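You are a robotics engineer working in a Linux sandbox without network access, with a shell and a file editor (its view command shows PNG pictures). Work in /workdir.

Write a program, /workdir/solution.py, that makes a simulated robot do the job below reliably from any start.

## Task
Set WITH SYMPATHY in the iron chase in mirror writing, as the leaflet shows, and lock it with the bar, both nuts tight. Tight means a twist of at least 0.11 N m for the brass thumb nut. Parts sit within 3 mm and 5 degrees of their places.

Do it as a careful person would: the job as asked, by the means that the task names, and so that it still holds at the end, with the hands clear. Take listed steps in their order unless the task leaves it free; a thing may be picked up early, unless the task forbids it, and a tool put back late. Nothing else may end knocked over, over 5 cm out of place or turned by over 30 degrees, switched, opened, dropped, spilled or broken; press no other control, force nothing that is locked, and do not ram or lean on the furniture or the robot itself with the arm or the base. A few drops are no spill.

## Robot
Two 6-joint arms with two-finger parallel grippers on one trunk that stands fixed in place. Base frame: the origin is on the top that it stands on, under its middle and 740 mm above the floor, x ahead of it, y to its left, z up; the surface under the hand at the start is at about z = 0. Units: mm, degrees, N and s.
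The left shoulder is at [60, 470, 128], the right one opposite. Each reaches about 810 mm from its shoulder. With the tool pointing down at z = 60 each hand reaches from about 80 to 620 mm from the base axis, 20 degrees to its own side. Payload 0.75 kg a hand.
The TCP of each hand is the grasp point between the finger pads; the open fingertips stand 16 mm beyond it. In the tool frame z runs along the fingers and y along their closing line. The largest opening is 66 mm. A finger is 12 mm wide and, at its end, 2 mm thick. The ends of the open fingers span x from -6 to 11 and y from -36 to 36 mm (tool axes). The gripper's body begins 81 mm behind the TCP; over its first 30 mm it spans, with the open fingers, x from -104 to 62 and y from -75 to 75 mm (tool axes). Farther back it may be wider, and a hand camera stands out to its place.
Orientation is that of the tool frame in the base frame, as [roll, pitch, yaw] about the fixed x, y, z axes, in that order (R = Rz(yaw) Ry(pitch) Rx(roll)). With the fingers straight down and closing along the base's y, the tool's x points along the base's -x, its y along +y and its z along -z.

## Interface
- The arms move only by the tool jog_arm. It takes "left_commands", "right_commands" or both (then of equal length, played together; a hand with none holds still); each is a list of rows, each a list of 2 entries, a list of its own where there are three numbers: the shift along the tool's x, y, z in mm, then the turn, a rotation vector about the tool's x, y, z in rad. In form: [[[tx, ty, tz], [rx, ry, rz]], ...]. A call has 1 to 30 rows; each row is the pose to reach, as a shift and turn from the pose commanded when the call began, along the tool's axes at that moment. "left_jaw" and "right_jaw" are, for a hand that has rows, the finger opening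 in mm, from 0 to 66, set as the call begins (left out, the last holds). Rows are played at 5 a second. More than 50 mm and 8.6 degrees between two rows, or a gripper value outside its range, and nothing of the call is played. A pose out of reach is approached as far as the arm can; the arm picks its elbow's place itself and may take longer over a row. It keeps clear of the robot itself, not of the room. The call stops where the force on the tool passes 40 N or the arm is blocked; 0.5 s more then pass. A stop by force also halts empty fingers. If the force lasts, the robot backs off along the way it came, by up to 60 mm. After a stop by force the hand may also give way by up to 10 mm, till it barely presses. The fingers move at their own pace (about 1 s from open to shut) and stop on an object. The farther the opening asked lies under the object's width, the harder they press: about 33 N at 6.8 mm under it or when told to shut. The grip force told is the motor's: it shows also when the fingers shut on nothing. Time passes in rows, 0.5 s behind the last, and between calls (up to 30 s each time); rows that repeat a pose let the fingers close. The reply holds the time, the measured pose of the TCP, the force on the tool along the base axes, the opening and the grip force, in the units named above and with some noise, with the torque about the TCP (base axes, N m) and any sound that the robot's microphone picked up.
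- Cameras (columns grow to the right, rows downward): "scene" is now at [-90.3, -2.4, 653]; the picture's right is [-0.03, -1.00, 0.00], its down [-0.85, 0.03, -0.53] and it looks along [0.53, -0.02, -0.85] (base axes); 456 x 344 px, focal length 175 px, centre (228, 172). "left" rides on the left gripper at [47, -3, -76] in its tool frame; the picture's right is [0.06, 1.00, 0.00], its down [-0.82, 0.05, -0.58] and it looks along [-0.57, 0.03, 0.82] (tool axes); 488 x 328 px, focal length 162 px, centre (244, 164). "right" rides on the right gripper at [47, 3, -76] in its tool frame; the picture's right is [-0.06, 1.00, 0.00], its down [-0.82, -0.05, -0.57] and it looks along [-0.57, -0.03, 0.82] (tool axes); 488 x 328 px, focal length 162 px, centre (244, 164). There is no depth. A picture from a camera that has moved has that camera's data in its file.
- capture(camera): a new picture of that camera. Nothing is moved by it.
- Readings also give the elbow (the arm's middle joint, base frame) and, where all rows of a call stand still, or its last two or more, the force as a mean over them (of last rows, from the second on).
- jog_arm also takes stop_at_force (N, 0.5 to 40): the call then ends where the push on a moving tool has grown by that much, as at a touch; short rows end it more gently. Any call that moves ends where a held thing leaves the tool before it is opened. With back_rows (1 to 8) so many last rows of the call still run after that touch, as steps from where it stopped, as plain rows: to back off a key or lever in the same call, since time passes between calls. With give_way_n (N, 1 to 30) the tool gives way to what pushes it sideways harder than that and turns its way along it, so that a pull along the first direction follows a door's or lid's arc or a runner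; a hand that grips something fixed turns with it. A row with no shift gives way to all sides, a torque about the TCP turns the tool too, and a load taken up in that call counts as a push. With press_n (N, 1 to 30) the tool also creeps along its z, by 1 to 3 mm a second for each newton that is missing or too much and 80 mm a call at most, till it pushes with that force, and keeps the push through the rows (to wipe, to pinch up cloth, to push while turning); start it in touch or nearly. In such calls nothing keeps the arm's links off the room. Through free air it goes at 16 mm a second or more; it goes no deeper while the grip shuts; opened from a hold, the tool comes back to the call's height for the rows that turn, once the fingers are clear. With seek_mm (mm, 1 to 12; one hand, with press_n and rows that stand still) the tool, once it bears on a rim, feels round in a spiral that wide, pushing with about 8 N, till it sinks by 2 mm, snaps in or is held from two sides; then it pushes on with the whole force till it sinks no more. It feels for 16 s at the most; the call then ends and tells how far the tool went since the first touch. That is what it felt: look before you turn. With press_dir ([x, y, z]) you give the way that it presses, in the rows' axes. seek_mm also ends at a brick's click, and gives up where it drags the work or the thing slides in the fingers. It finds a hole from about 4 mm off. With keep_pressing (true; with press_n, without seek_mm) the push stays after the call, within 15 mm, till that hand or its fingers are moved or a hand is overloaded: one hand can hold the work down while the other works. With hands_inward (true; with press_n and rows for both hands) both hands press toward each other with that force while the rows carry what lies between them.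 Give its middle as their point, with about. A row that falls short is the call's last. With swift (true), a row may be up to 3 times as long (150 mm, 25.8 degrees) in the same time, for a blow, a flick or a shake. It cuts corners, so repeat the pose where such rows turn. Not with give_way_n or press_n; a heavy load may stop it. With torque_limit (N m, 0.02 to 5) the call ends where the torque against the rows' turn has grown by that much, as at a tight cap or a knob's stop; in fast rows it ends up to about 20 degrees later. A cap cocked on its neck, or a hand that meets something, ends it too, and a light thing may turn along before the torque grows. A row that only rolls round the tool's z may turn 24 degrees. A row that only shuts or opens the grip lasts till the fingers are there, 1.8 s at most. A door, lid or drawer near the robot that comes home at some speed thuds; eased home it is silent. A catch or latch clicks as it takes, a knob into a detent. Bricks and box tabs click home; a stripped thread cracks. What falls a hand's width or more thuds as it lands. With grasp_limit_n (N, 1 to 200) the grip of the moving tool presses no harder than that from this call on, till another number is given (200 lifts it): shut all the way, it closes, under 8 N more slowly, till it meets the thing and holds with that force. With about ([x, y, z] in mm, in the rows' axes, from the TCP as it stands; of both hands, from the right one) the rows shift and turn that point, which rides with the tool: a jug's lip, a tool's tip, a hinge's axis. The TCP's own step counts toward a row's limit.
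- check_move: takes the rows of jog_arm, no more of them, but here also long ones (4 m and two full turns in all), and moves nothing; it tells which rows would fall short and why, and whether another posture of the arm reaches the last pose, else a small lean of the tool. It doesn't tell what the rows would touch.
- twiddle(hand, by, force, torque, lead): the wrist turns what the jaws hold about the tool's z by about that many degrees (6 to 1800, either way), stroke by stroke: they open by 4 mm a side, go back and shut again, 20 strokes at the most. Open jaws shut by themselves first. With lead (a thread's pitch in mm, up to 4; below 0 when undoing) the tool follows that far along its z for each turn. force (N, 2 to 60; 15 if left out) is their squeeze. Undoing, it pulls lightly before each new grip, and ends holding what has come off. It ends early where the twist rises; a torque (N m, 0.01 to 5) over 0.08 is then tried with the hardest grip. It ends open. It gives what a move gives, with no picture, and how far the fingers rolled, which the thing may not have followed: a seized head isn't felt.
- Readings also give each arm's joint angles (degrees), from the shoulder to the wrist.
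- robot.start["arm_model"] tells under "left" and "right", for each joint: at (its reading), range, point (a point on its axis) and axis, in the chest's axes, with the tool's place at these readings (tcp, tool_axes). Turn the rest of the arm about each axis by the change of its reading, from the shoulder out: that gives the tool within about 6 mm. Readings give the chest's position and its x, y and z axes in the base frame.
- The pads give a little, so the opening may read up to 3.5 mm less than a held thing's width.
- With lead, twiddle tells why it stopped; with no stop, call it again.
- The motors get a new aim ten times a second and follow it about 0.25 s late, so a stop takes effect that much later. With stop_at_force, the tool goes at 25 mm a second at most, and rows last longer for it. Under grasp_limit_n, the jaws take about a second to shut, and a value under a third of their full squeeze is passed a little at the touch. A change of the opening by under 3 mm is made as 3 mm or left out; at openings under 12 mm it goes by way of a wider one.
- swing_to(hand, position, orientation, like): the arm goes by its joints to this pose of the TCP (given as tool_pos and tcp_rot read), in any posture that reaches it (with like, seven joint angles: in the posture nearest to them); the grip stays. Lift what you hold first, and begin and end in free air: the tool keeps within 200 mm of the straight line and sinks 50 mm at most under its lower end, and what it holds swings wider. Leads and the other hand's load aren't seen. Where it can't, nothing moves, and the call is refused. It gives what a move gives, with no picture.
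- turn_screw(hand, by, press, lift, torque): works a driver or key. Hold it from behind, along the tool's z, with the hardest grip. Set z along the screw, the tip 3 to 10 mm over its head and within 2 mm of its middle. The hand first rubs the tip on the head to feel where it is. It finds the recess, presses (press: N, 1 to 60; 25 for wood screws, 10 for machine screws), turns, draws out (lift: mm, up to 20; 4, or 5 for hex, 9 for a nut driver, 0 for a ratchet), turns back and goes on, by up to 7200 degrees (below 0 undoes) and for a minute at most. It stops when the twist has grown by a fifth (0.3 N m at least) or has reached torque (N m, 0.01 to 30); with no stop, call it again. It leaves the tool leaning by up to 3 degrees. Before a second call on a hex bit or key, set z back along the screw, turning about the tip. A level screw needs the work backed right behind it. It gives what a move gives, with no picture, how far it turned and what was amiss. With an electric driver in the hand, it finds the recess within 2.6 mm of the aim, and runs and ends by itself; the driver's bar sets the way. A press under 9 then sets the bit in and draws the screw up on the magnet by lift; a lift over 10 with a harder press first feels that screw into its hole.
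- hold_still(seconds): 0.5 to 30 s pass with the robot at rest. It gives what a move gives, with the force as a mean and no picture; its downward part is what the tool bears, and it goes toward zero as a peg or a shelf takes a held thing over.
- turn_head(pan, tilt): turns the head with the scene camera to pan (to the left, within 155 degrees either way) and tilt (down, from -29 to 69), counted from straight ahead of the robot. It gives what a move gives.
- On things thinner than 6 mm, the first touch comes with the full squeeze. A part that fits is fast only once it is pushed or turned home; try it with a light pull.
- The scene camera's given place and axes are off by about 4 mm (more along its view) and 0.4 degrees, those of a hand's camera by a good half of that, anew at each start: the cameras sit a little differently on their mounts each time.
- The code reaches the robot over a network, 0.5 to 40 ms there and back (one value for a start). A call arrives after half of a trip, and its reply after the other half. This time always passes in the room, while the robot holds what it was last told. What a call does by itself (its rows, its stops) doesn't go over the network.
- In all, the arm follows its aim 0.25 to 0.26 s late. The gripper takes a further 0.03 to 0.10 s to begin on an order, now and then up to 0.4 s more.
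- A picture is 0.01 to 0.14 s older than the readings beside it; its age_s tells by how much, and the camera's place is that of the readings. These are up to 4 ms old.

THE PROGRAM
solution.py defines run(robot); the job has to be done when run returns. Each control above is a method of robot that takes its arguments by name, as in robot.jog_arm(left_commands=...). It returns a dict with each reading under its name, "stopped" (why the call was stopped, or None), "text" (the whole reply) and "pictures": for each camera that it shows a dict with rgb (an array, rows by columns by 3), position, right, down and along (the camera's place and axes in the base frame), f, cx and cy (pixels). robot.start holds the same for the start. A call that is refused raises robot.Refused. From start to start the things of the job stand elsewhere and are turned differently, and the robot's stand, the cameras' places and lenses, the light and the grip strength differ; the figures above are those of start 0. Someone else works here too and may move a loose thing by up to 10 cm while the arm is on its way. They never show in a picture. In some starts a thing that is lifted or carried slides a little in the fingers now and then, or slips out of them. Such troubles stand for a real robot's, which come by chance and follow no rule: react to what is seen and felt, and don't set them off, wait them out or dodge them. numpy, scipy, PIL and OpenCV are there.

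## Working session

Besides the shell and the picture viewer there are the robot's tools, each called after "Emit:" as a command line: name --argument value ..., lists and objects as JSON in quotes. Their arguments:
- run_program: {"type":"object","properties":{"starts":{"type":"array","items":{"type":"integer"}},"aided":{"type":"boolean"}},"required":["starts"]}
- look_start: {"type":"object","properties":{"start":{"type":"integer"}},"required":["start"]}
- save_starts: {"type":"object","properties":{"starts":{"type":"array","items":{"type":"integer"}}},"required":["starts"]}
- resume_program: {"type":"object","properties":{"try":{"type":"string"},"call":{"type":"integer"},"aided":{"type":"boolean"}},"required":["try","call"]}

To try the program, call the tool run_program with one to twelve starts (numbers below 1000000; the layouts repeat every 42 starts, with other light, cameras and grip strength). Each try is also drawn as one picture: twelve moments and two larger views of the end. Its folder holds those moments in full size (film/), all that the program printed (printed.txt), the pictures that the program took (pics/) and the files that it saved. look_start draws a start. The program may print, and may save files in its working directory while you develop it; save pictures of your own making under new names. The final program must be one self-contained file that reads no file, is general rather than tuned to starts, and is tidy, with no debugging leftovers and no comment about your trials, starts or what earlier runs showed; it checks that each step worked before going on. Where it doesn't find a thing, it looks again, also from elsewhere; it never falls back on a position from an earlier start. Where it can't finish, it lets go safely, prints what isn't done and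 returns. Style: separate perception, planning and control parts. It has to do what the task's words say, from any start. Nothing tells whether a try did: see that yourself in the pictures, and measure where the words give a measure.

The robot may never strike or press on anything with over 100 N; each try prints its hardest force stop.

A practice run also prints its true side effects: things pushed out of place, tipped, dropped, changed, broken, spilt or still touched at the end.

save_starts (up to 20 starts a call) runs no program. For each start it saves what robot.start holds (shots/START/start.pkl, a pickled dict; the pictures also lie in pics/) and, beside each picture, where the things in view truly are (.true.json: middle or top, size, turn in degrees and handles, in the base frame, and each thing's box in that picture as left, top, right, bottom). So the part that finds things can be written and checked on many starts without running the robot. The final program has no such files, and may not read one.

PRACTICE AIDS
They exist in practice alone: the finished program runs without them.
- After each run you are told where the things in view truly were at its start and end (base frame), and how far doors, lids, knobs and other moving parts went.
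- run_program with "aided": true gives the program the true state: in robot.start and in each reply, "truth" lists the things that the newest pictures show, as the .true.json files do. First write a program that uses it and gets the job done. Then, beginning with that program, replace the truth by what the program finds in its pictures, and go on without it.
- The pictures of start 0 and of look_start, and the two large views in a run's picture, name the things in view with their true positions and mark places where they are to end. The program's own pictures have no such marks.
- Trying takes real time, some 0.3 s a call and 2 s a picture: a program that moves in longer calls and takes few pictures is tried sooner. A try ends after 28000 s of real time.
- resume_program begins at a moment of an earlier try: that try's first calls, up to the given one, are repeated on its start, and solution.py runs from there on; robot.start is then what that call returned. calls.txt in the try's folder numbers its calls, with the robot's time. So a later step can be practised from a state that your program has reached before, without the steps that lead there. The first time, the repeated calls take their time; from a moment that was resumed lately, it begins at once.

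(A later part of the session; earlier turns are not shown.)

Emit:
run_program --starts '[4000,4001,4002,4003,4004,4005,4006,4007,4008,4009,4010,4011]'

```text
start 4000: the program ran to its end; ended at 974 s after 759 calls; force stops 0; side effects: none; picture: runs/050_start4000/film.png
truly, at the start (base frame, mm): iron chase middle [297.0, 35.0, 26.0], turned -90.0 degrees; butterfly block middle [184.0, -175.0, 18.0], turned 129.0 degrees; letter w block middle [323.0, 469.0, 12.0], turned -116.0 degrees; letter i block middle [315.0, -120.0, 23.0], turned -84.0 degrees; letter t block middle [295.0, 307.0, 23.0], turned 153.0 degrees; letter h block middle [183.0, -339.0, 16.0], turned 89.0 degrees; butterfly block middle [310.0, 360.0, 23.0], turned -159.0 degrees; letter s block middle [245.0, 190.0, 23.0], turned -90.0 degrees; letter y block middle [299.0, -335.0, 23.0], turned -30.0 degrees; letter m block middle [395.0, 171.0, 23.0], turned 22.0 degrees; letter p block middle [187.0, -102.0, 18.0], turned -115.0 degrees; letter a block middle [244.0, 428.0, 23.0], turned -50.0 degrees; letter t block middle [343.0, -214.0, 23.0], turned -71.0 degrees; letter h block middle [333.0, 256.0, 23.0], turned 7.0 degrees; letter y block middle [250.0, -180.0, 23.0], turned -107.0 degrees; spacing strip middle [422.0, 333.0, 18.0], turned 132.0 degrees
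truly, at the end (base frame, mm): iron chase middle [298.0, 35.0, 26.0], turned -90.0 degrees; butterfly block middle [336.0, 97.0, 29.0], turned -90.0 degrees; letter w block middle [335.0, 7.0, 29.0], turned -90.0 degrees; letter i block middle [336.0, 28.0, 29.0], turned -90.0 degrees; letter t block middle [336.0, 43.0, 29.0], turned -90.0 degrees; letter h block middle [292.0, 88.0, 29.0], turned -90.0 degrees; butterfly block middle [335.0, -29.0, 29.0], turned -90.0 degrees; letter s block middle [291.0, -43.0, 29.0], turned -90.0 degrees; letter y block middle [291.0, -23.0, 29.0], turned -90.0 degrees; letter m block middle [291.0, 1.0, 29.0], turned -90.0 degrees; letter p block middle [291.0, 25.0, 29.0], turned -90.0 degrees; letter a block middle [291.0, 47.0, 29.0], turned -90.0 degrees; letter t block middle [292.0, 68.0, 29.0], turned -90.0 degrees; letter h block middle [336.0, 64.0, 29.0], turned -90.0 degrees; letter y block middle [292.0, 110.0, 29.0], turned -90.0 degrees; spacing strip middle [313.0, 34.0, 24.0], turned -90.0 degrees
Set and locked.

start 4001: the program ran to its end; ended at 1097 s after 875 calls; force stops 0; side effects: none; picture: runs/050_start4001/film.png
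truly, at the start (base frame, mm): iron chase middle [298.0, 135.0, 26.0], turned -90.0 degrees; butterfly block middle [178.0, -136.0, 12.0], turned 94.0 degrees; letter w block middle [245.0, 424.0, 23.0], turned -91.0 degrees; letter i block middle [359.0, -78.0, 23.0], turned 70.0 degrees; letter t block middle [245.0, 336.0, 23.0], turned 13.0 degrees; letter h block middle [172.0, 109.0, 12.0], turned 38.0 degrees; butterfly block middle [190.0, 553.0, 12.0], turned -3.0 degrees; letter s block middle [205.0, 307.0, 23.0], turned -16.0 degrees; letter y block middle [470.0, -186.0, 23.0], turned 16.0 degrees; letter m block middle [376.0, 269.0, 23.0], turned -52.0 degrees; letter p block middle [211.0, -251.0, 23.0], turned 123.0 degrees; letter a block middle [246.0, 560.0, 12.0], turned -172.0 degrees; letter t block middle [419.0, -155.0, 23.0], turned -9.0 degrees; letter h block middle [315.0, 350.0, 23.0], turned 14.0 degrees; letter y block middle [269.0, -179.0, 23.0], turned 6.0 degrees; spacing strip middle [415.0, 463.0, 18.0], turned -109.0 degrees
truly, at the end (base frame, mm): iron chase middle [298.0, 135.0, 26.0], turned -90.0 degrees; butterfly block middle [335.0, 199.0, 29.0], turned -90.0 degrees; letter w block middle [335.0, 107.0, 29.0], turned -90.0 degrees; letter i block middle [335.0, 128.0, 29.0], turned 90.0 degrees; letter t block middle [335.0, 143.0, 29.0], turned -90.0 degrees; letter h block middle [291.0, 188.0, 29.0], turned -90.0 degrees; butterfly block middle [335.0, 71.0, 29.0], turned -90.0 degrees; letter s block middle [291.0, 58.0, 29.0], turned -90.0 degrees; letter y block middle [291.0, 210.0, 29.0], turned -90.0 degrees; letter m block middle [291.0, 101.0, 29.0], turned -90.0 degrees; letter p block middle [291.0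, 125.0, 29.0], turned -90.0 degrees; letter a block middle [291.0, 147.0, 29.0], turned -90.0 degrees; letter t block middle [291.0, 168.0, 29.0], turned -90.0 degrees; letter h block middle [335.0, 164.0, 29.0], turned -90.0 degrees; letter y block middle [291.0, 77.0, 29.0], turned -90.0 degrees; spacing strip middle [313.0, 134.0, 24.0], turned -90.0 degrees
Set and locked.

start 4002: the program ran to its end; ended at 1082 s after 840 calls; force stops 0; side effects: none; picture: runs/050_start4002/film.png
truly, at the start (base frame, mm): iron chase middle [298.0, 35.0, 26.0], turned -90.0 degrees; butterfly block middle [182.0, 1.0, 18.0], turned -37.0 degrees; letter w block middle [284.0, 327.0, 23.0], turned -4.0 degrees; letter i block middle [450.0, 56.0, 23.0], turned 161.0 degrees; letter t block middle [410.0, 177.0, 23.0], turned 34.0 degrees; letter h block middle [168.0, -220.0, 12.0], turned 107.0 degrees; butterfly block middle [269.0, 467.0, 12.0], turned 15.0 degrees; letter s block middle [327.0, 309.0, 23.0], turned -30.0 degrees; letter y block middle [419.0, -343.0, 23.0], turned -42.0 degrees; letter m block middle [168.0, 195.0, 15.0], turned -76.0 degrees; letter p block middle [183.0, -53.0, 17.0], turned 72.0 degrees; letter a block middle [170.0, 349.0, 12.0], turned 68.0 degrees; letter t block middle [435.0, -282.0, 23.0], turned 134.0 degrees; letter h block middle [215.0, 295.0, 23.0], turned -133.0 degrees; letter y block middle [217.0, -140.0, 23.0], turned 55.0 degrees; spacing strip middle [400.0, 364.0, 18.0], turned -78.0 degrees
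truly, at the end (base frame, mm): iron chase middle [297.0, 35.0, 26.0], turned -90.0 degrees; butterfly block middle [335.0, 98.0, 29.0], turned -90.0 degrees; letter w block middle [335.0, 7.0, 29.0], turned -90.0 degrees; letter i block middle [335.0, 28.0, 29.0], turned 90.0 degrees; letter t block middle [335.0, 43.0, 29.0], turned -90.0 degrees; letter h block middle [291.0, 88.0, 29.0], turned -90.0 degrees; butterfly block middle [335.0, -29.0, 29.0], turned -90.0 degrees; letter s block middle [291.0, -43.0, 29.0], turned -90.0 degrees; letter y block middle [291.0, -23.0, 29.0], turned -90.0 degrees; letter m block middle [291.0, 1.0, 29.0], turned -90.0 degrees; letter p block middle [291.0, 24.0, 29.0], turned -90.0 degrees; letter a block middle [291.0, 46.0, 29.0], turned -90.0 degrees; letter t block middle [291.0, 67.0, 29.0], turned -90.0 degrees; letter h block middle [335.0, 64.0, 29.0], turned -90.0 degrees; letter y block middle [291.0, 109.0, 29.0], turned -90.0 degrees; spacing strip middle [313.0, 34.0, 24.0], turned 90.0 degrees
Set and locked.

start 4003: the program ran to its end; ended at 1197 s after 967 calls; force stops 0; side effects: none; picture: runs/050_start4003/film.png
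truly, at the start (base frame, mm): iron chase middle [297.0, 35.0, 26.0], turned -90.0 degrees; butterfly block middle [179.0, -154.0, 18.0], turned -57.0 degrees; letter w block middle [188.0, 310.0, 18.0], turned -174.0 degrees; letter i block middle [310.0, -151.0, 23.0], turned -96.0 degrees; letter t block middle [168.0, 200.0, 10.0], turned 143.0 degrees; letter h block middle [158.0, -232.0, 12.0], turned 60.0 degrees; butterfly block middle [181.0, 388.0, 18.0], turned -128.0 degrees; letter s block middle [301.0, 165.0, 23.0], turned -110.0 degrees; letter y block middle [467.0, -240.0, 23.0], turned 71.0 degrees; letter m block middle [306.0, 210.0, 23.0], turned -73.0 degrees; letter p block middle [251.0, -396.0, 10.0], turned 102.0 degrees; letter a block middle [249.0, 425.0, 23.0], turned -17.0 degrees; letter t block middle [312.0, -332.0, 23.0], turned -66.0 degrees; letter h block middle [176.0, 102.0, 11.0], turned 24.0 degrees; letter y block middle [187.0, -347.0, 18.0], turned 46.0 degrees; spacing strip middle [444.0, 314.0, 18.0], turned -88.0 degrees
truly, at the end (base frame, mm): iron chase middle [297.0, 35.0, 26.0], turned -90.0 degrees; butterfly block middle [334.0, -29.0, 29.0], turned -90.0 degrees; letter w block middle [334.0, 8.0, 29.0], turned -90.0 degrees; letter i block middle [335.0, 28.0, 29.0], turned -90.0 degrees; letter t block middle [291.0, 67.0, 29.0], turned -90.0 degrees; letter h block middle [335.0, 64.0, 29.0], turned -90.0 degrees; butterfly block middle [335.0, 98.0, 29.0], turned -90.0 degrees; letter s block middle [290.0, -42.0, 29.0], turned -90.0 degrees; letter y block middle [290.0, -23.0, 29.0], turned -90.0 degrees; letter m block middle [290.0, 1.0, 29.0], turned -90.0 degrees; letter p block middle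 [290.0, 25.0, 29.0], turned -90.0 degrees; letter a block middle [291.0, 46.0, 29.0], turned -90.0 degrees; letter t block middle [335.0, 44.0, 29.0], turned -90.0 degrees; letter h block middle [291.0, 88.0, 29.0], turned -90.0 degrees; letter y block middle [291.0, 110.0, 29.0], turned -90.0 degrees; spacing strip middle [313.0, 34.0, 24.0], turned 90.0 degrees
Set and locked.

start 4004: the program ran to its end; ended at 1044 s after 831 calls; force stops 0; side effects: none; picture: runs/050_start4004/film.png
truly, at the start (base frame, mm): iron chase middle [298.0, 35.0, 26.0], turned -90.0 degrees; butterfly block middle [182.0, -143.0, 18.0], turned -162.0 degrees; letter w block middle [189.0, 311.0, 19.0], turned 127.0 degrees; letter i block middle [409.0, -181.0, 23.0], turned -32.0 degrees; letter t block middle [268.0, 302.0, 23.0], turned 71.0 degrees; letter h block middle [158.0, -363.0, 12.0], turned 111.0 degrees; butterfly block middle [313.0, 419.0, 23.0], turned 25.0 degrees; letter s block middle [215.0, 247.0, 23.0], turned -76.0 degrees; letter y block middle [425.0, -251.0, 23.0], turned 137.0 degrees; letter m block middle [432.0, 229.0, 23.0], turned -125.0 degrees; letter p block middle [278.0, -313.0, 23.0], turned -10.0 degrees; letter a block middle [240.0, 451.0, 17.0], turned -159.0 degrees; letter t block middle [514.0, -244.0, 10.0], turned -149.0 degrees; letter h block middle [328.0, 271.0, 23.0], turned 7.0 degrees; letter y block middle [227.0, -308.0, 23.0], turned 52.0 degrees; spacing strip middle [400.0, 378.0, 18.0], turned -94.0 degrees
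truly, at the end (base frame, mm): iron chase middle [296.0, 36.0, 26.0], turned -91.0 degrees; butterfly block middle [335.0, 99.0, 29.0], turned -91.0 degrees; letter w block middle [333.0, 8.0, 29.0], turned -91.0 degrees; letter i block middle [334.0, 29.0, 29.0], turned -91.0 degrees; letter t block middle [334.0, 44.0, 29.0], turned -91.0 degrees; letter h block middle [291.0, 89.0, 29.0], turned -91.0 degrees; butterfly block middle [333.0, -29.0, 29.0], turned -91.0 degrees; letter s block middle [288.0, -41.0, 29.0], turned -91.0 degrees; letter y block middle [289.0, -22.0, 29.0], turned -91.0 degrees; letter m block middle [289.0, 2.0, 29.0], turned -91.0 degrees; letter p block middle [290.0, 26.0, 29.0], turned -91.0 degrees; letter a block middle [290.0, 48.0, 29.0], turned -91.0 degrees; letter t block middle [290.0, 69.0, 29.0], turned -91.0 degrees; letter h block middle [334.0, 65.0, 29.0], turned -91.0 degrees; letter y block middle [291.0, 111.0, 29.0], turned -91.0 degrees; spacing strip middle [312.0, 35.0, 24.0], turned 89.0 degrees
Set and locked.

start 4005: the program ran to its end; ended at 945 s after 735 calls; force stops 0; side effects: none; picture: runs/050_start4005/film.png
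truly, at the start (base frame, mm): iron chase middle [297.0, 135.0, 26.0], turned -90.0 degrees; butterfly block middle [173.0, 13.0, 15.0], turned 87.0 degrees; letter w block middle [264.0, 444.0, 23.0], turned 130.0 degrees; letter i block middle [338.0, -68.0, 23.0], turned -85.0 degrees; letter t block middle [332.0, 312.0, 23.0], turned -126.0 degrees; letter h block middle [150.0, 47.0, 12.0], turned 179.0 degrees; butterfly block middle [266.0, 549.0, 19.0], turned 58.0 degrees; letter s block middle [237.0, 376.0, 23.0], turned -52.0 degrees; letter y block middle [434.0, -159.0, 23.0], turned -126.0 degrees; letter m block middle [434.0, 365.0, 23.0], turned 90.0 degrees; letter p block middle [158.0, 106.0, 12.0], turned -20.0 degrees; letter a block middle [202.0, 460.0, 23.0], turned 175.0 degrees; letter t block middle [321.0, -243.0, 23.0], turned 114.0 degrees; letter h block middle [253.0, 331.0, 23.0], turned 116.0 degrees; letter y block middle [244.0, -179.0, 23.0], turned 105.0 degrees; spacing strip middle [410.0, 517.0, 18.0], turned 176.0 degrees
truly, at the end (base frame, mm): iron chase middle [298.0, 135.0, 26.0], turned -90.0 degrees; butterfly block middle [335.0, 197.0, 29.0], turned -90.0 degrees; letter w block middle [335.0, 107.0, 29.0], turned -90.0 degrees; letter i block middle [335.0, 128.0, 29.0], turned -90.0 degrees; letter t block middle [335.0, 143.0, 29.0], turned -90.0 degrees; letter h block middle [291.0, 188.0, 29.0], turned -90.0 degrees; butterfly block middle [335.0, 70.0, 29.0], turned -90.0 degrees; letter s block middle [291.0, 57.0, 29.0], turned -90.0 degrees; letter y block middle [291.0, 77.0, 29.0], turned -90.0 degrees; letter m block middle [291.0, 101.0, 29.0], turned -90.0 degrees; letter p block middle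 [291.0, 125.0, 29.0], turned -90.0 degrees; letter a block middle [291.0, 146.0, 29.0], turned -90.0 degrees; letter t block middle [291.0, 167.0, 29.0], turned -90.0 degrees; letter h block middle [335.0, 164.0, 29.0], turned -90.0 degrees; letter y block middle [291.0, 209.0, 29.0], turned -90.0 degrees; spacing strip middle [313.0, 134.0, 24.0], turned -90.0 degrees
Set and locked.

start 4006: the program ran to its end; ended at 1074 s after 875 calls; force stops 0; side effects: none; picture: runs/050_start4006/film.png
truly, at the start (base frame, mm): iron chase middle [297.0, 35.0, 26.0], turned -90.0 degrees; butterfly block middle [261.0, -382.0, 17.0], turned 3.0 degrees; letter w block middle [245.0, 324.0, 23.0], turned -91.0 degrees; letter i block middle [464.0, -63.0, 23.0], turned -135.0 degrees; letter t block middle [423.0, 280.0, 23.0], turned 82.0 degrees; letter h block middle [175.0, -311.0, 12.0], turned 104.0 degrees; butterfly block middle [298.0, 424.0, 23.0], turned -122.0 degrees; letter s block middle [202.0, 273.0, 23.0], turned -162.0 degrees; letter y block middle [368.0, -391.0, 11.0], turned -64.0 degrees; letter m block middle [317.0, 190.0, 23.0], turned -123.0 degrees; letter p block middle [157.0, 6.0, 12.0], turned 144.0 degrees; letter a block middle [211.0, 401.0, 23.0], turned -105.0 degrees; letter t block middle [315.0, -300.0, 23.0], turned 139.0 degrees; letter h block middle [327.0, 281.0, 23.0], turned -118.0 degrees; letter y block middle [214.0, -223.0, 23.0], turned 3.0 degrees; spacing strip middle [363.0, 351.0, 18.0], turned 179.0 degrees
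truly, at the end (base frame, mm): iron chase middle [297.0, 35.0, 26.0], turned -91.0 degrees; butterfly block middle [335.0, 98.0, 29.0], turned -91.0 degrees; letter w block middle [334.0, 8.0, 29.0], turned -91.0 degrees; letter i block middle [334.0, 28.0, 29.0], turned -91.0 degrees; letter t block middle [334.0, 44.0, 29.0], turned -91.0 degrees; letter h block middle [291.0, 89.0, 29.0], turned -91.0 degrees; butterfly block middle [334.0, -29.0, 29.0], turned -91.0 degrees; letter s block middle [289.0, -42.0, 29.0], turned -91.0 degrees; letter y block middle [291.0, 111.0, 29.0], turned -91.0 degrees; letter m block middle [290.0, 2.0, 29.0], turned -91.0 degrees; letter p block middle [290.0, 25.0, 29.0], turned -91.0 degrees; letter a block middle [290.0, 47.0, 29.0], turned -91.0 degrees; letter t block middle [291.0, 68.0, 29.0], turned -91.0 degrees; letter h block middle [335.0, 64.0, 29.0], turned -91.0 degrees; letter y block middle [290.0, -22.0, 29.0], turned -91.0 degrees; spacing strip middle [312.0, 35.0, 24.0], turned -91.0 degrees
Set and locked.

start 4007: the program ran to its end; ended at 984 s after 772 calls; force stops 0; side effects: none; picture: runs/050_start4007/film.png
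truly, at the start (base frame, mm): iron chase middle [298.0, 235.0, 26.0], turned -90.0 degrees; butterfly block middle [165.0, 96.0, 12.0], turned 150.0 degrees; letter w block middle [212.0, 543.0, 23.0], turned 91.0 degrees; letter i block middle [293.0, 81.0, 23.0], turned -68.0 degrees; letter t block middle [352.0, 429.0, 23.0], turned 130.0 degrees; letter h block middle [247.0, 19.0, 23.0], turned -89.0 degrees; butterfly block middle [274.0, 618.0, 23.0], turned 101.0 degrees; letter s block middle [399.0, 377.0, 23.0], turned 174.0 degrees; letter y block middle [341.0, -130.0, 23.0], turned -113.0 degrees; letter m block middle [301.0, 489.0, 23.0], turned 144.0 degrees; letter p block middle [279.0, -108.0, 23.0], turned 25.0 degrees; letter a block middle [172.0, 626.0, 12.0], turned -147.0 degrees; letter t block middle [319.0, -23.0, 23.0], turned -61.0 degrees; letter h block middle [330.0, 373.0, 23.0], turned -96.0 degrees; letter y block middle [165.0, -71.0, 12.0], turned 161.0 degrees; spacing strip middle [400.0, 590.0, 18.0], turned 61.0 degrees
truly, at the end (base frame, mm): iron chase middle [298.0, 235.0, 26.0], turned -90.0 degrees; butterfly block middle [335.0, 298.0, 29.0], turned -90.0 degrees; letter w block middle [335.0, 207.0, 29.0], turned -90.0 degrees; letter i block middle [335.0, 228.0, 29.0], turned 90.0 degrees; letter t block middle [335.0, 243.0, 29.0], turned -90.0 degrees; letter h block middle [291.0, 287.0, 29.0], turned -90.0 degrees; butterfly block middle [335.0, 171.0, 29.0], turned -90.0 degrees; letter s block middle [291.0, 157.0, 29.0], turned -90.0 degrees; letter y block middle [291.0, 177.0, 29.0], turned -90.0 degrees; letter m block middle [291.0, 201.0, 29.0], turned -90.0 degrees; letter p block middle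 [291.0, 224.0, 29.0], turned -90.0 degrees; letter a block middle [291.0, 246.0, 29.0], turned -90.0 degrees; letter t block middle [291.0, 267.0, 29.0], turned -90.0 degrees; letter h block middle [335.0, 264.0, 29.0], turned -90.0 degrees; letter y block middle [291.0, 309.0, 29.0], turned -90.0 degrees; spacing strip middle [313.0, 234.0, 24.0], turned 90.0 degrees
Set and locked.

start 4008: the program ran to its end; ended at 1071 s after 856 calls; force stops 0; side effects: none; picture: runs/050_start4008/film.png
truly, at the start (base frame, mm): iron chase middle [297.0, 235.0, 26.0], turned -90.0 degrees; butterfly block middle [177.0, -15.0, 12.0], turned 101.0 degrees; letter w block middle [202.0, 536.0, 23.0], turned 121.0 degrees; letter i block middle [468.0, 34.0, 23.0], turned -61.0 degrees; letter t block middle [423.0, 374.0, 23.0], turned 131.0 degrees; letter h block middle [162.0, 79.0, 12.0], turned -82.0 degrees; butterfly block middle [254.0, 596.0, 23.0], turned 128.0 degrees; letter s block middle [426.0, 494.0, 23.0], turned 81.0 degrees; letter y block middle [382.0, -157.0, 23.0], turned 91.0 degrees; letter m block middle [360.0, 473.0, 23.0], turned -40.0 degrees; letter p block middle [171.0, 151.0, 12.0], turned -30.0 degrees; letter a block middle [187.0, 592.0, 18.0], turned 124.0 degrees; letter t block middle [389.0, -27.0, 23.0], turned 116.0 degrees; letter h block middle [348.0, 379.0, 23.0], turned -155.0 degrees; letter y block middle [203.0, -157.0, 23.0], turned 82.0 degrees; spacing strip middle [438.0, 593.0, 18.0], turned -148.0 degrees
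truly, at the end (base frame, mm): iron chase middle [297.0, 235.0, 26.0], turned -90.0 degrees; butterfly block middle [335.0, 297.0, 29.0], turned -90.0 degrees; letter w block middle [335.0, 208.0, 29.0], turned -90.0 degrees; letter i block middle [335.0, 228.0, 29.0], turned -90.0 degrees; letter t block middle [335.0, 244.0, 29.0], turned -90.0 degrees; letter h block middle [291.0, 288.0, 29.0], turned -90.0 degrees; butterfly block middle [335.0, 171.0, 29.0], turned -90.0 degrees; letter s block middle [291.0, 158.0, 29.0], turned -90.0 degrees; letter y block middle [291.0, 309.0, 29.0], turned -90.0 degrees; letter m block middle [291.0, 201.0, 29.0], turned -90.0 degrees; letter p block middle [291.0, 225.0, 29.0], turned -90.0 degrees; letter a block middle [291.0, 246.0, 29.0], turned -90.0 degrees; letter t block middle [291.0, 267.0, 29.0], turned -90.0 degrees; letter h block middle [335.0, 264.0, 29.0], turned -90.0 degrees; letter y block middle [291.0, 177.0, 29.0], turned -90.0 degrees; spacing strip middle [313.0, 234.0, 24.0], turned -90.0 degrees
Set and locked.

start 4009: the program ran to its end; ended at 1000 s after 937 calls; force stops 0; side effects: none; picture: runs/050_start4009/film.png
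truly, at the start (base frame, mm): iron chase middle [297.0, 235.0, 26.0], turned -90.0 degrees; butterfly block middle [254.0, -64.0, 23.0], turned 103.0 degrees; letter w block middle [189.0, 498.0, 19.0], turned -48.0 degrees; letter i block middle [441.0, 193.0, 23.0], turned -96.0 degrees; letter t block middle [429.0, 501.0, 23.0], turned 140.0 degrees; letter h block middle [170.0, -133.0, 12.0], turned 150.0 degrees; butterfly block middle [148.0, 610.0, 12.0], turned 54.0 degrees; letter s block middle [180.0, 290.0, 9.0], turned 177.0 degrees; letter y block middle [429.0, -114.0, 23.0], turned -49.0 degrees; letter m block middle [398.0, 352.0, 23.0], turned -1.0 degrees; letter p block middle [164.0, 103.0, 12.0], turned -107.0 degrees; letter a block middle [283.0, 605.0, 23.0], turned 71.0 degrees; letter t block middle [320.0, -3.0, 23.0], turned -126.0 degrees; letter h block middle [269.0, 434.0, 23.0], turned -176.0 degrees; letter y block middle [230.0, -178.0, 18.0], turned 139.0 degrees; spacing strip middle [433.0, 600.0, 18.0], turned 11.0 degrees
truly, at the end (base frame, mm): iron chase middle [298.0, 235.0, 26.0], turned -90.0 degrees; butterfly block middle [335.0, 171.0, 29.0], turned -90.0 degrees; letter w block middle [335.0, 208.0, 29.0], turned -90.0 degrees; letter i block middle [335.0, 228.0, 29.0], turned -90.0 degrees; letter t block middle [335.0, 244.0, 29.0], turned -90.0 degrees; letter h block middle [291.0, 288.0, 29.0], turned -90.0 degrees; butterfly block middle [335.0, 298.0, 29.0], turned -90.0 degrees; letter s block middle [291.0, 158.0, 29.0], turned -90.0 degrees; letter y block middle [291.0, 177.0, 29.0], turned -90.0 degrees; letter m block middle [291.0, 201.0, 29.0], turned -90.0 degrees; letter p block middle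 [291.0, 225.0, 29.0], turned -90.0 degrees; letter a block middle [291.0, 246.0, 29.0], turned -90.0 degrees; letter t block middle [291.0, 267.0, 29.0], turned -90.0 degrees; letter h block middle [335.0, 264.0, 29.0], turned -90.0 degrees; letter y block middle [291.0, 309.0, 29.0], turned -90.0 degrees; spacing strip middle [313.0, 234.0, 24.0], turned 90.0 degrees
Set and locked.

start 4010: the program ran to its end; ended at 1001 s after 802 calls; force stops 0; side effects: none; picture: runs/050_start4010/film.png
truly, at the start (base frame, mm): iron chase middle [298.0, 35.0, 26.0], turned -90.0 degrees; butterfly block middle [178.0, -113.0, 17.0], turned -45.0 degrees; letter w block middle [166.0, 325.0, 15.0], turned -18.0 degrees; letter i block middle [448.0, -99.0, 23.0], turned -37.0 degrees; letter t block middle [321.0, 178.0, 23.0], turned 4.0 degrees; letter h block middle [165.0, -208.0, 12.0], turned 61.0 degrees; butterfly block middle [278.0, 386.0, 23.0], turned -171.0 degrees; letter s block middle [317.0, 306.0, 23.0], turned 43.0 degrees; letter y block middle [319.0, -347.0, 23.0], turned -81.0 degrees; letter m block middle [370.0, 237.0, 23.0], turned 16.0 degrees; letter p block middle [161.0, 26.0, 12.0], turned 154.0 degrees; letter a block middle [183.0, 455.0, 12.0], turned 8.0 degrees; letter t block middle [416.0, -235.0, 23.0], turned -123.0 degrees; letter h block middle [215.0, 193.0, 23.0], turned -54.0 degrees; letter y block middle [226.0, -341.0, 23.0], turned -153.0 degrees; spacing strip middle [473.0, 296.0, 18.0], turned 8.0 degrees
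truly, at the end (base frame, mm): iron chase middle [298.0, 34.0, 26.0], turned -90.0 degrees; butterfly block middle [335.0, 97.0, 29.0], turned -90.0 degrees; letter w block middle [335.0, 7.0, 29.0], turned -90.0 degrees; letter i block middle [335.0, 27.0, 29.0], turned 90.0 degrees; letter t block middle [335.0, 43.0, 29.0], turned -90.0 degrees; letter h block middle [291.0, 87.0, 29.0], turned -90.0 degrees; butterfly block middle [335.0, -30.0, 29.0], turned -90.0 degrees; letter s block middle [291.0, -43.0, 29.0], turned -90.0 degrees; letter y block middle [291.0, -24.0, 29.0], turned -90.0 degrees; letter m block middle [291.0, 0.0, 29.0], turned -90.0 degrees; letter p block middle [291.0, 24.0, 29.0], turned -90.0 degrees; letter a block middle [291.0, 46.0, 29.0], turned -90.0 degrees; letter t block middle [291.0, 67.0, 29.0], turned -90.0 degrees; letter h block middle [335.0, 63.0, 29.0], turned -90.0 degrees; letter y block middle [291.0, 109.0, 29.0], turned -90.0 degrees; spacing strip middle [313.0, 33.0, 24.0], turned 90.0 degrees
Set and locked.

start 4011: the program ran to its end; ended at 1076 s after 875 calls; force stops 0; side effects: none; picture: runs/050_start4011/film.png
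truly, at the start (base frame, mm): iron chase middle [297.0, 135.0, 26.0], turned -90.0 degrees; butterfly block middle [173.0, 140.0, 12.0], turned -92.0 degrees; letter w block middle [202.0, 425.0, 23.0], turned -108.0 degrees; letter i block middle [464.0, 199.0, 23.0], turned -51.0 degrees; letter t block middle [171.0, 248.0, 15.0], turned 89.0 degrees; letter h block middle [156.0, -254.0, 12.0], turned 69.0 degrees; butterfly block middle [242.0, 501.0, 23.0], turned -122.0 degrees; letter s block middle [289.0, 305.0, 23.0], turned 3.0 degrees; letter y block middle [463.0, -95.0, 23.0], turned 16.0 degrees; letter m block middle [290.0, 404.0, 23.0], turned 6.0 degrees; letter p block middle [224.0, -251.0, 23.0], turned 86.0 degrees; letter a block middle [181.0, 521.0, 16.0], turned 78.0 degrees; letter t block middle [438.0, -163.0, 23.0], turned -65.0 degrees; letter h block middle [245.0, 357.0, 23.0], turned -82.0 degrees; letter y block middle [182.0, -155.0, 12.0], turned -27.0 degrees; spacing strip middle [452.0, 476.0, 18.0], turned 165.0 degrees
truly, at the end (base frame, mm): iron chase middle [298.0, 135.0, 26.0], turned -90.0 degrees; butterfly block middle [335.0, 198.0, 29.0], turned -90.0 degrees; letter w block middle [335.0, 108.0, 29.0], turned -90.0 degrees; letter i block middle [335.0, 128.0, 29.0], turned 90.0 degrees; letter t block middle [291.0, 167.0, 29.0], turned -90.0 degrees; letter h block middle [291.0, 188.0, 29.0], turned -90.0 degrees; butterfly block middle [335.0, 71.0, 29.0], turned -90.0 degrees; letter s block middle [291.0, 58.0, 29.0], turned -90.0 degrees; letter y block middle [291.0, 209.0, 29.0], turned -90.0 degrees; letter m block middle [291.0, 101.0, 29.0], turned -90.0 degrees; letter p block middle [291.0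, 125.0, 29.0], turned -90.0 degrees; letter a block middle [291.0, 146.0, 29.0], turned -90.0 degrees; letter t block middle [335.0, 144.0, 29.0], turned -90.0 degrees; letter h block middle [335.0, 164.0, 29.0], turned -90.0 degrees; letter y block middle [291.0, 77.0, 29.0], turned -90.0 degrees; spacing strip middle [313.0, 134.0, 24.0], turned -90.0 degrees
Set and locked.
```

View /workdir/runs/050_start4000/film.png

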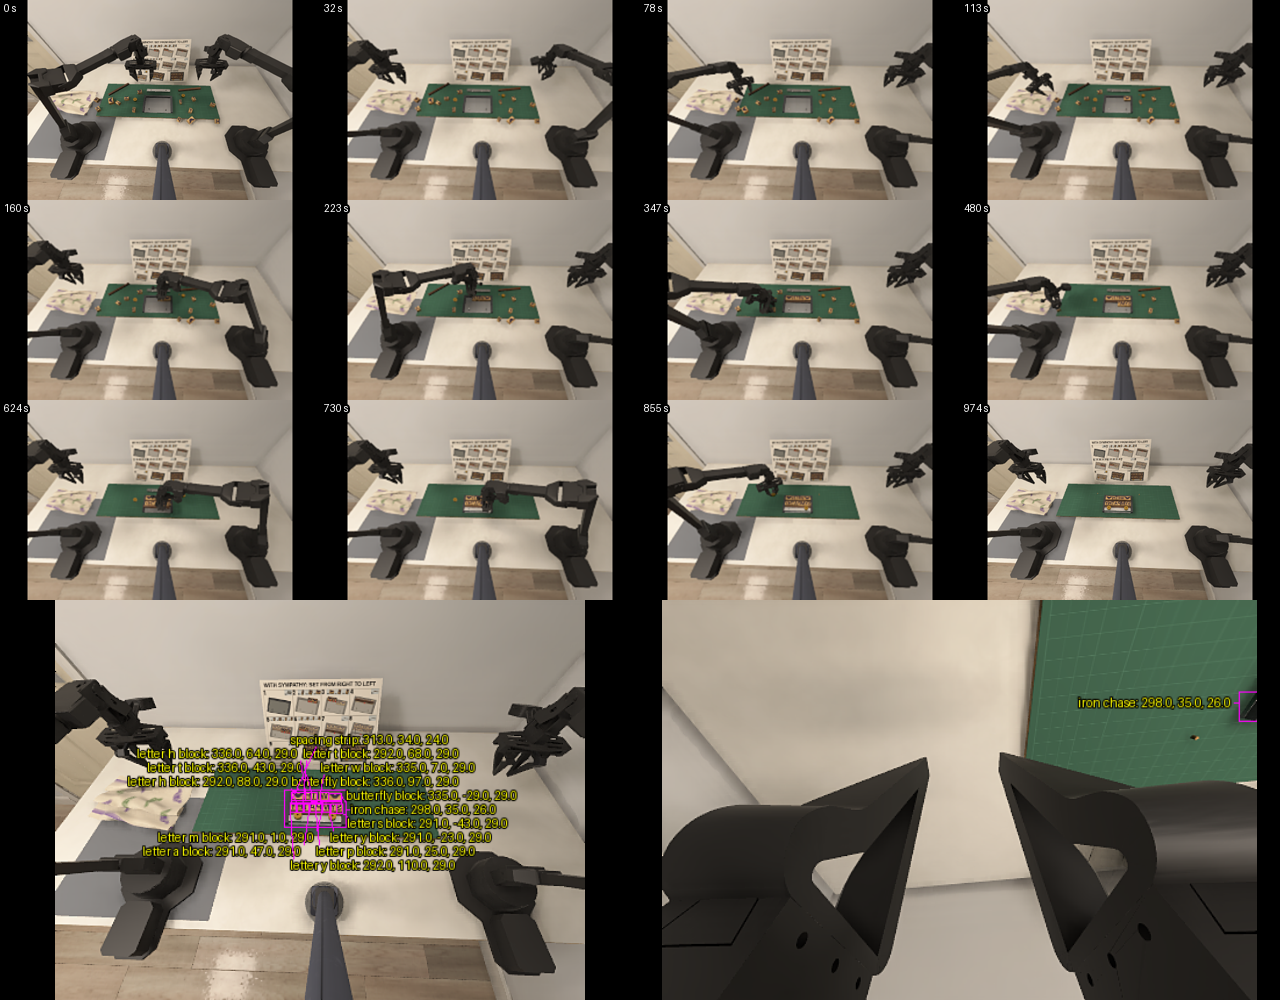

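```bash
cd /workdir && cp solution.py tmp/final_050.py && ls runs/050_start4000 runs/050_start4000/film && head -5 runs/050_start4000/calls.txt | cut -c1-300 && tail -25 runs/050_start4000/calls.txt | cut -c1-300; ls runs/050_start4000/pics | tail -8; cat runs/050_start4000/printed.txt
```

```text
runs/050_start4000:
calls.txt
film
film.png
pics
printed.txt
solution.py

runs/050_start4000/film:
00_0s.png
01_32s.png
02_78s.png
03_113s.png
04_160s.png
05_223s.png
06_347s.png
07_480s.png
08_624s.png
09_730s.png
10_855s.png
11_974s.png
1 3.1 s swing_to
2 4.0 s jog_arm
3 5.5 s swing_to
4 6.5 s jog_arm
5 6.5 s capture
735 948.4 s jog_arm
736 949.4 s jog_arm
737 950.3 s jog_arm
738 951.2 s jog_arm
739 952.2 s jog_arm
740 953.1 s jog_arm
741 954.0 s jog_arm
742 955.0 s jog_arm
743 955.9 s jog_arm
744 956.8 s jog_arm
745 957.8 s jog_arm
746 958.7 s jog_arm
747 959.6 s jog_arm
748 960.5 s jog_arm
749 961.7 s jog_arm
750 962.8 s jog_arm
751 964.1 s jog_arm
752 964.2 s capture
753 966.7 s jog_arm
754 966.7 s capture
755 968.9 s jog_arm
756 968.9 s capture
757 970.7 s jog_arm
758 970.7 s capture
759 974.2 s jog_arm
808_left.json
808_left.png
810_left.json
810_left.png
812_left.json
812_left.png
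814_left.json
814_left.png
Set and locked.
```

```bash
cd /workdir && cat tmp/v.py | head -30; F=""; for s in $(seq 4000 4011); do f=$(ls runs/050_start$s/pics/*.png | sort -t/ -k4 -n | tail -4 | sed -n 2p); F="$F $f"; done; echo $F; python3 tmp/v.py tmp/o.png 1 3 $F
```

```text
import sys,cv2,numpy as np
# usage: v.py out scale cols files...
out,sc,cols=sys.argv[1],float(sys.argv[2]),int(sys.argv[3])
ims=[]
for f in sys.argv[4:]:
    im=cv2.imread(f)
    if 'scene' not in f and 'film' not in f: im=im[::-1,::-1]
    im=cv2.resize(im,None,fx=sc,fy=sc,interpolation=cv2.INTER_CUBIC)
    cv2.putText(im,f.split('/')[-1][:-4],(4,14),0,.5,(0,255,255),1)
    ims.append(im)
h=max(i.shape[0] for i in ims);w=max(i.shape[1] for i in ims)
ims=[cv2.copyMakeBorder(i,0,h-i.shape[0],0,w-i.shape[1],0) for i in ims]
while len(ims)%cols: ims.append(np.zeros_like(ims[0]))
cv2.imwrite(out,np.vstack([np.hstack(ims[i:i+cols]) for i in range(0,len(ims),cols)]))
runs/050_start4000/pics/810_left.png runs/050_start4001/pics/929_left.png runs/050_start4002/pics/894_left.png runs/050_start4003/pics/1021_left.png runs/050_start4004/pics/883_left.png runs/050_start4005/pics/786_left.png runs/050_start4006/pics/930_left.png runs/050_start4007/pics/824_left.png runs/050_start4008/pics/909_left.png runs/050_start4009/pics/989_left.png runs/050_start4010/pics/853_left.png runs/050_start4011/pics/928_left.png
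```

View /workdir/tmp/o.png

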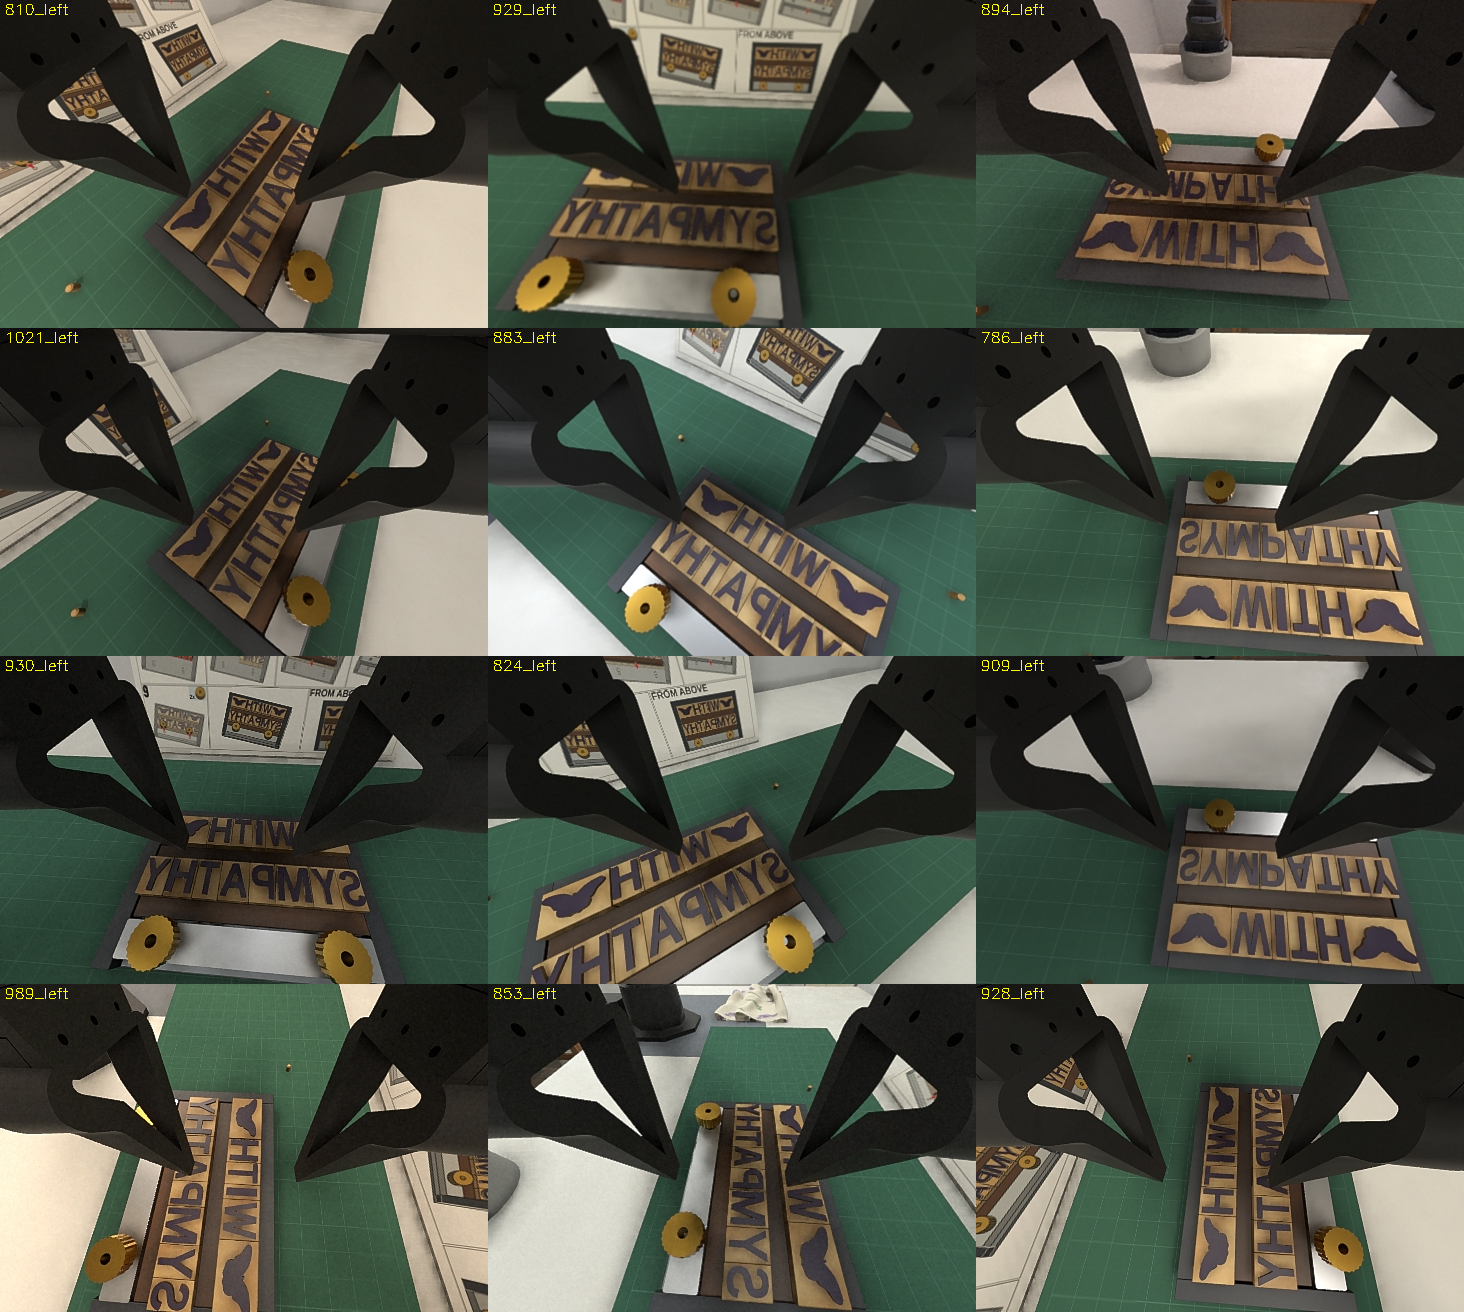

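```bash
cd /workdir && cat > dev/ends.py <<'EOF'
import sys,glob,cv2,numpy as np
# ends.py RUN : crop of the chase in the last film frame of each start
ims=[]
for d in sorted(glob.glob('runs/%03d_start*'%int(sys.argv[1]))):
    f=sorted(glob.glob(d+'/film/11_*'))[-1]
    im=cv2.imread(f); h,w=im.shape[:2]
    hsv=cv2.cvtColor(im,cv2.COLOR_BGR2HSV)
    g=((hsv[...,0]>50)&(hsv[...,0]<100)&(hsv[...,1]>60)).astype(np.uint8)
    n,l,st,c=cv2.connectedComponentsWithStats(g)
    k=1+np.argmax(st[1:,4]); x,y,ww,hh=st[k,:4]
    cx,cy=x+ww//2,y+hh//2
    r=int(w*0.11)
    c=im[max(cy-r*2//3,0):cy+r*2//3,max(cx-r,0):cx+r]
    c=cv2.resize(c,(360,240),interpolation=cv2.INTER_CUBIC)
    cv2.putText(c,d.split('start')[1],(4,14),0,.5,(0,255,255),1)
    ims.append(c)
while len(ims)%4: ims.append(np.zeros_like(ims[0]))
cv2.imwrite('tmp/o.png',np.vstack([np.hstack(ims[i:i+4]) for i in range(0,len(ims),4)]))
EOF
python3 dev/ends.py 50; for s in $(seq 4000 4011); do echo -n "$s: "; grep -c -i -E 'stop|left the tool|refus' runs/050_start$s/calls.txt; done; cut -d' ' -f4- runs/050_start4003/calls.txt | sort | uniq -c | sort -rn | head
```

```text
4000: 0
4001: 0
4002: 0
4003: 0
4004: 0
4005: 0
4006: 0
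4007: 0
4008: 0
4009: 0
4010: 0
4011: 0
    747 jog_arm
    164 capture
     54 check_move
      2 swing_to
```

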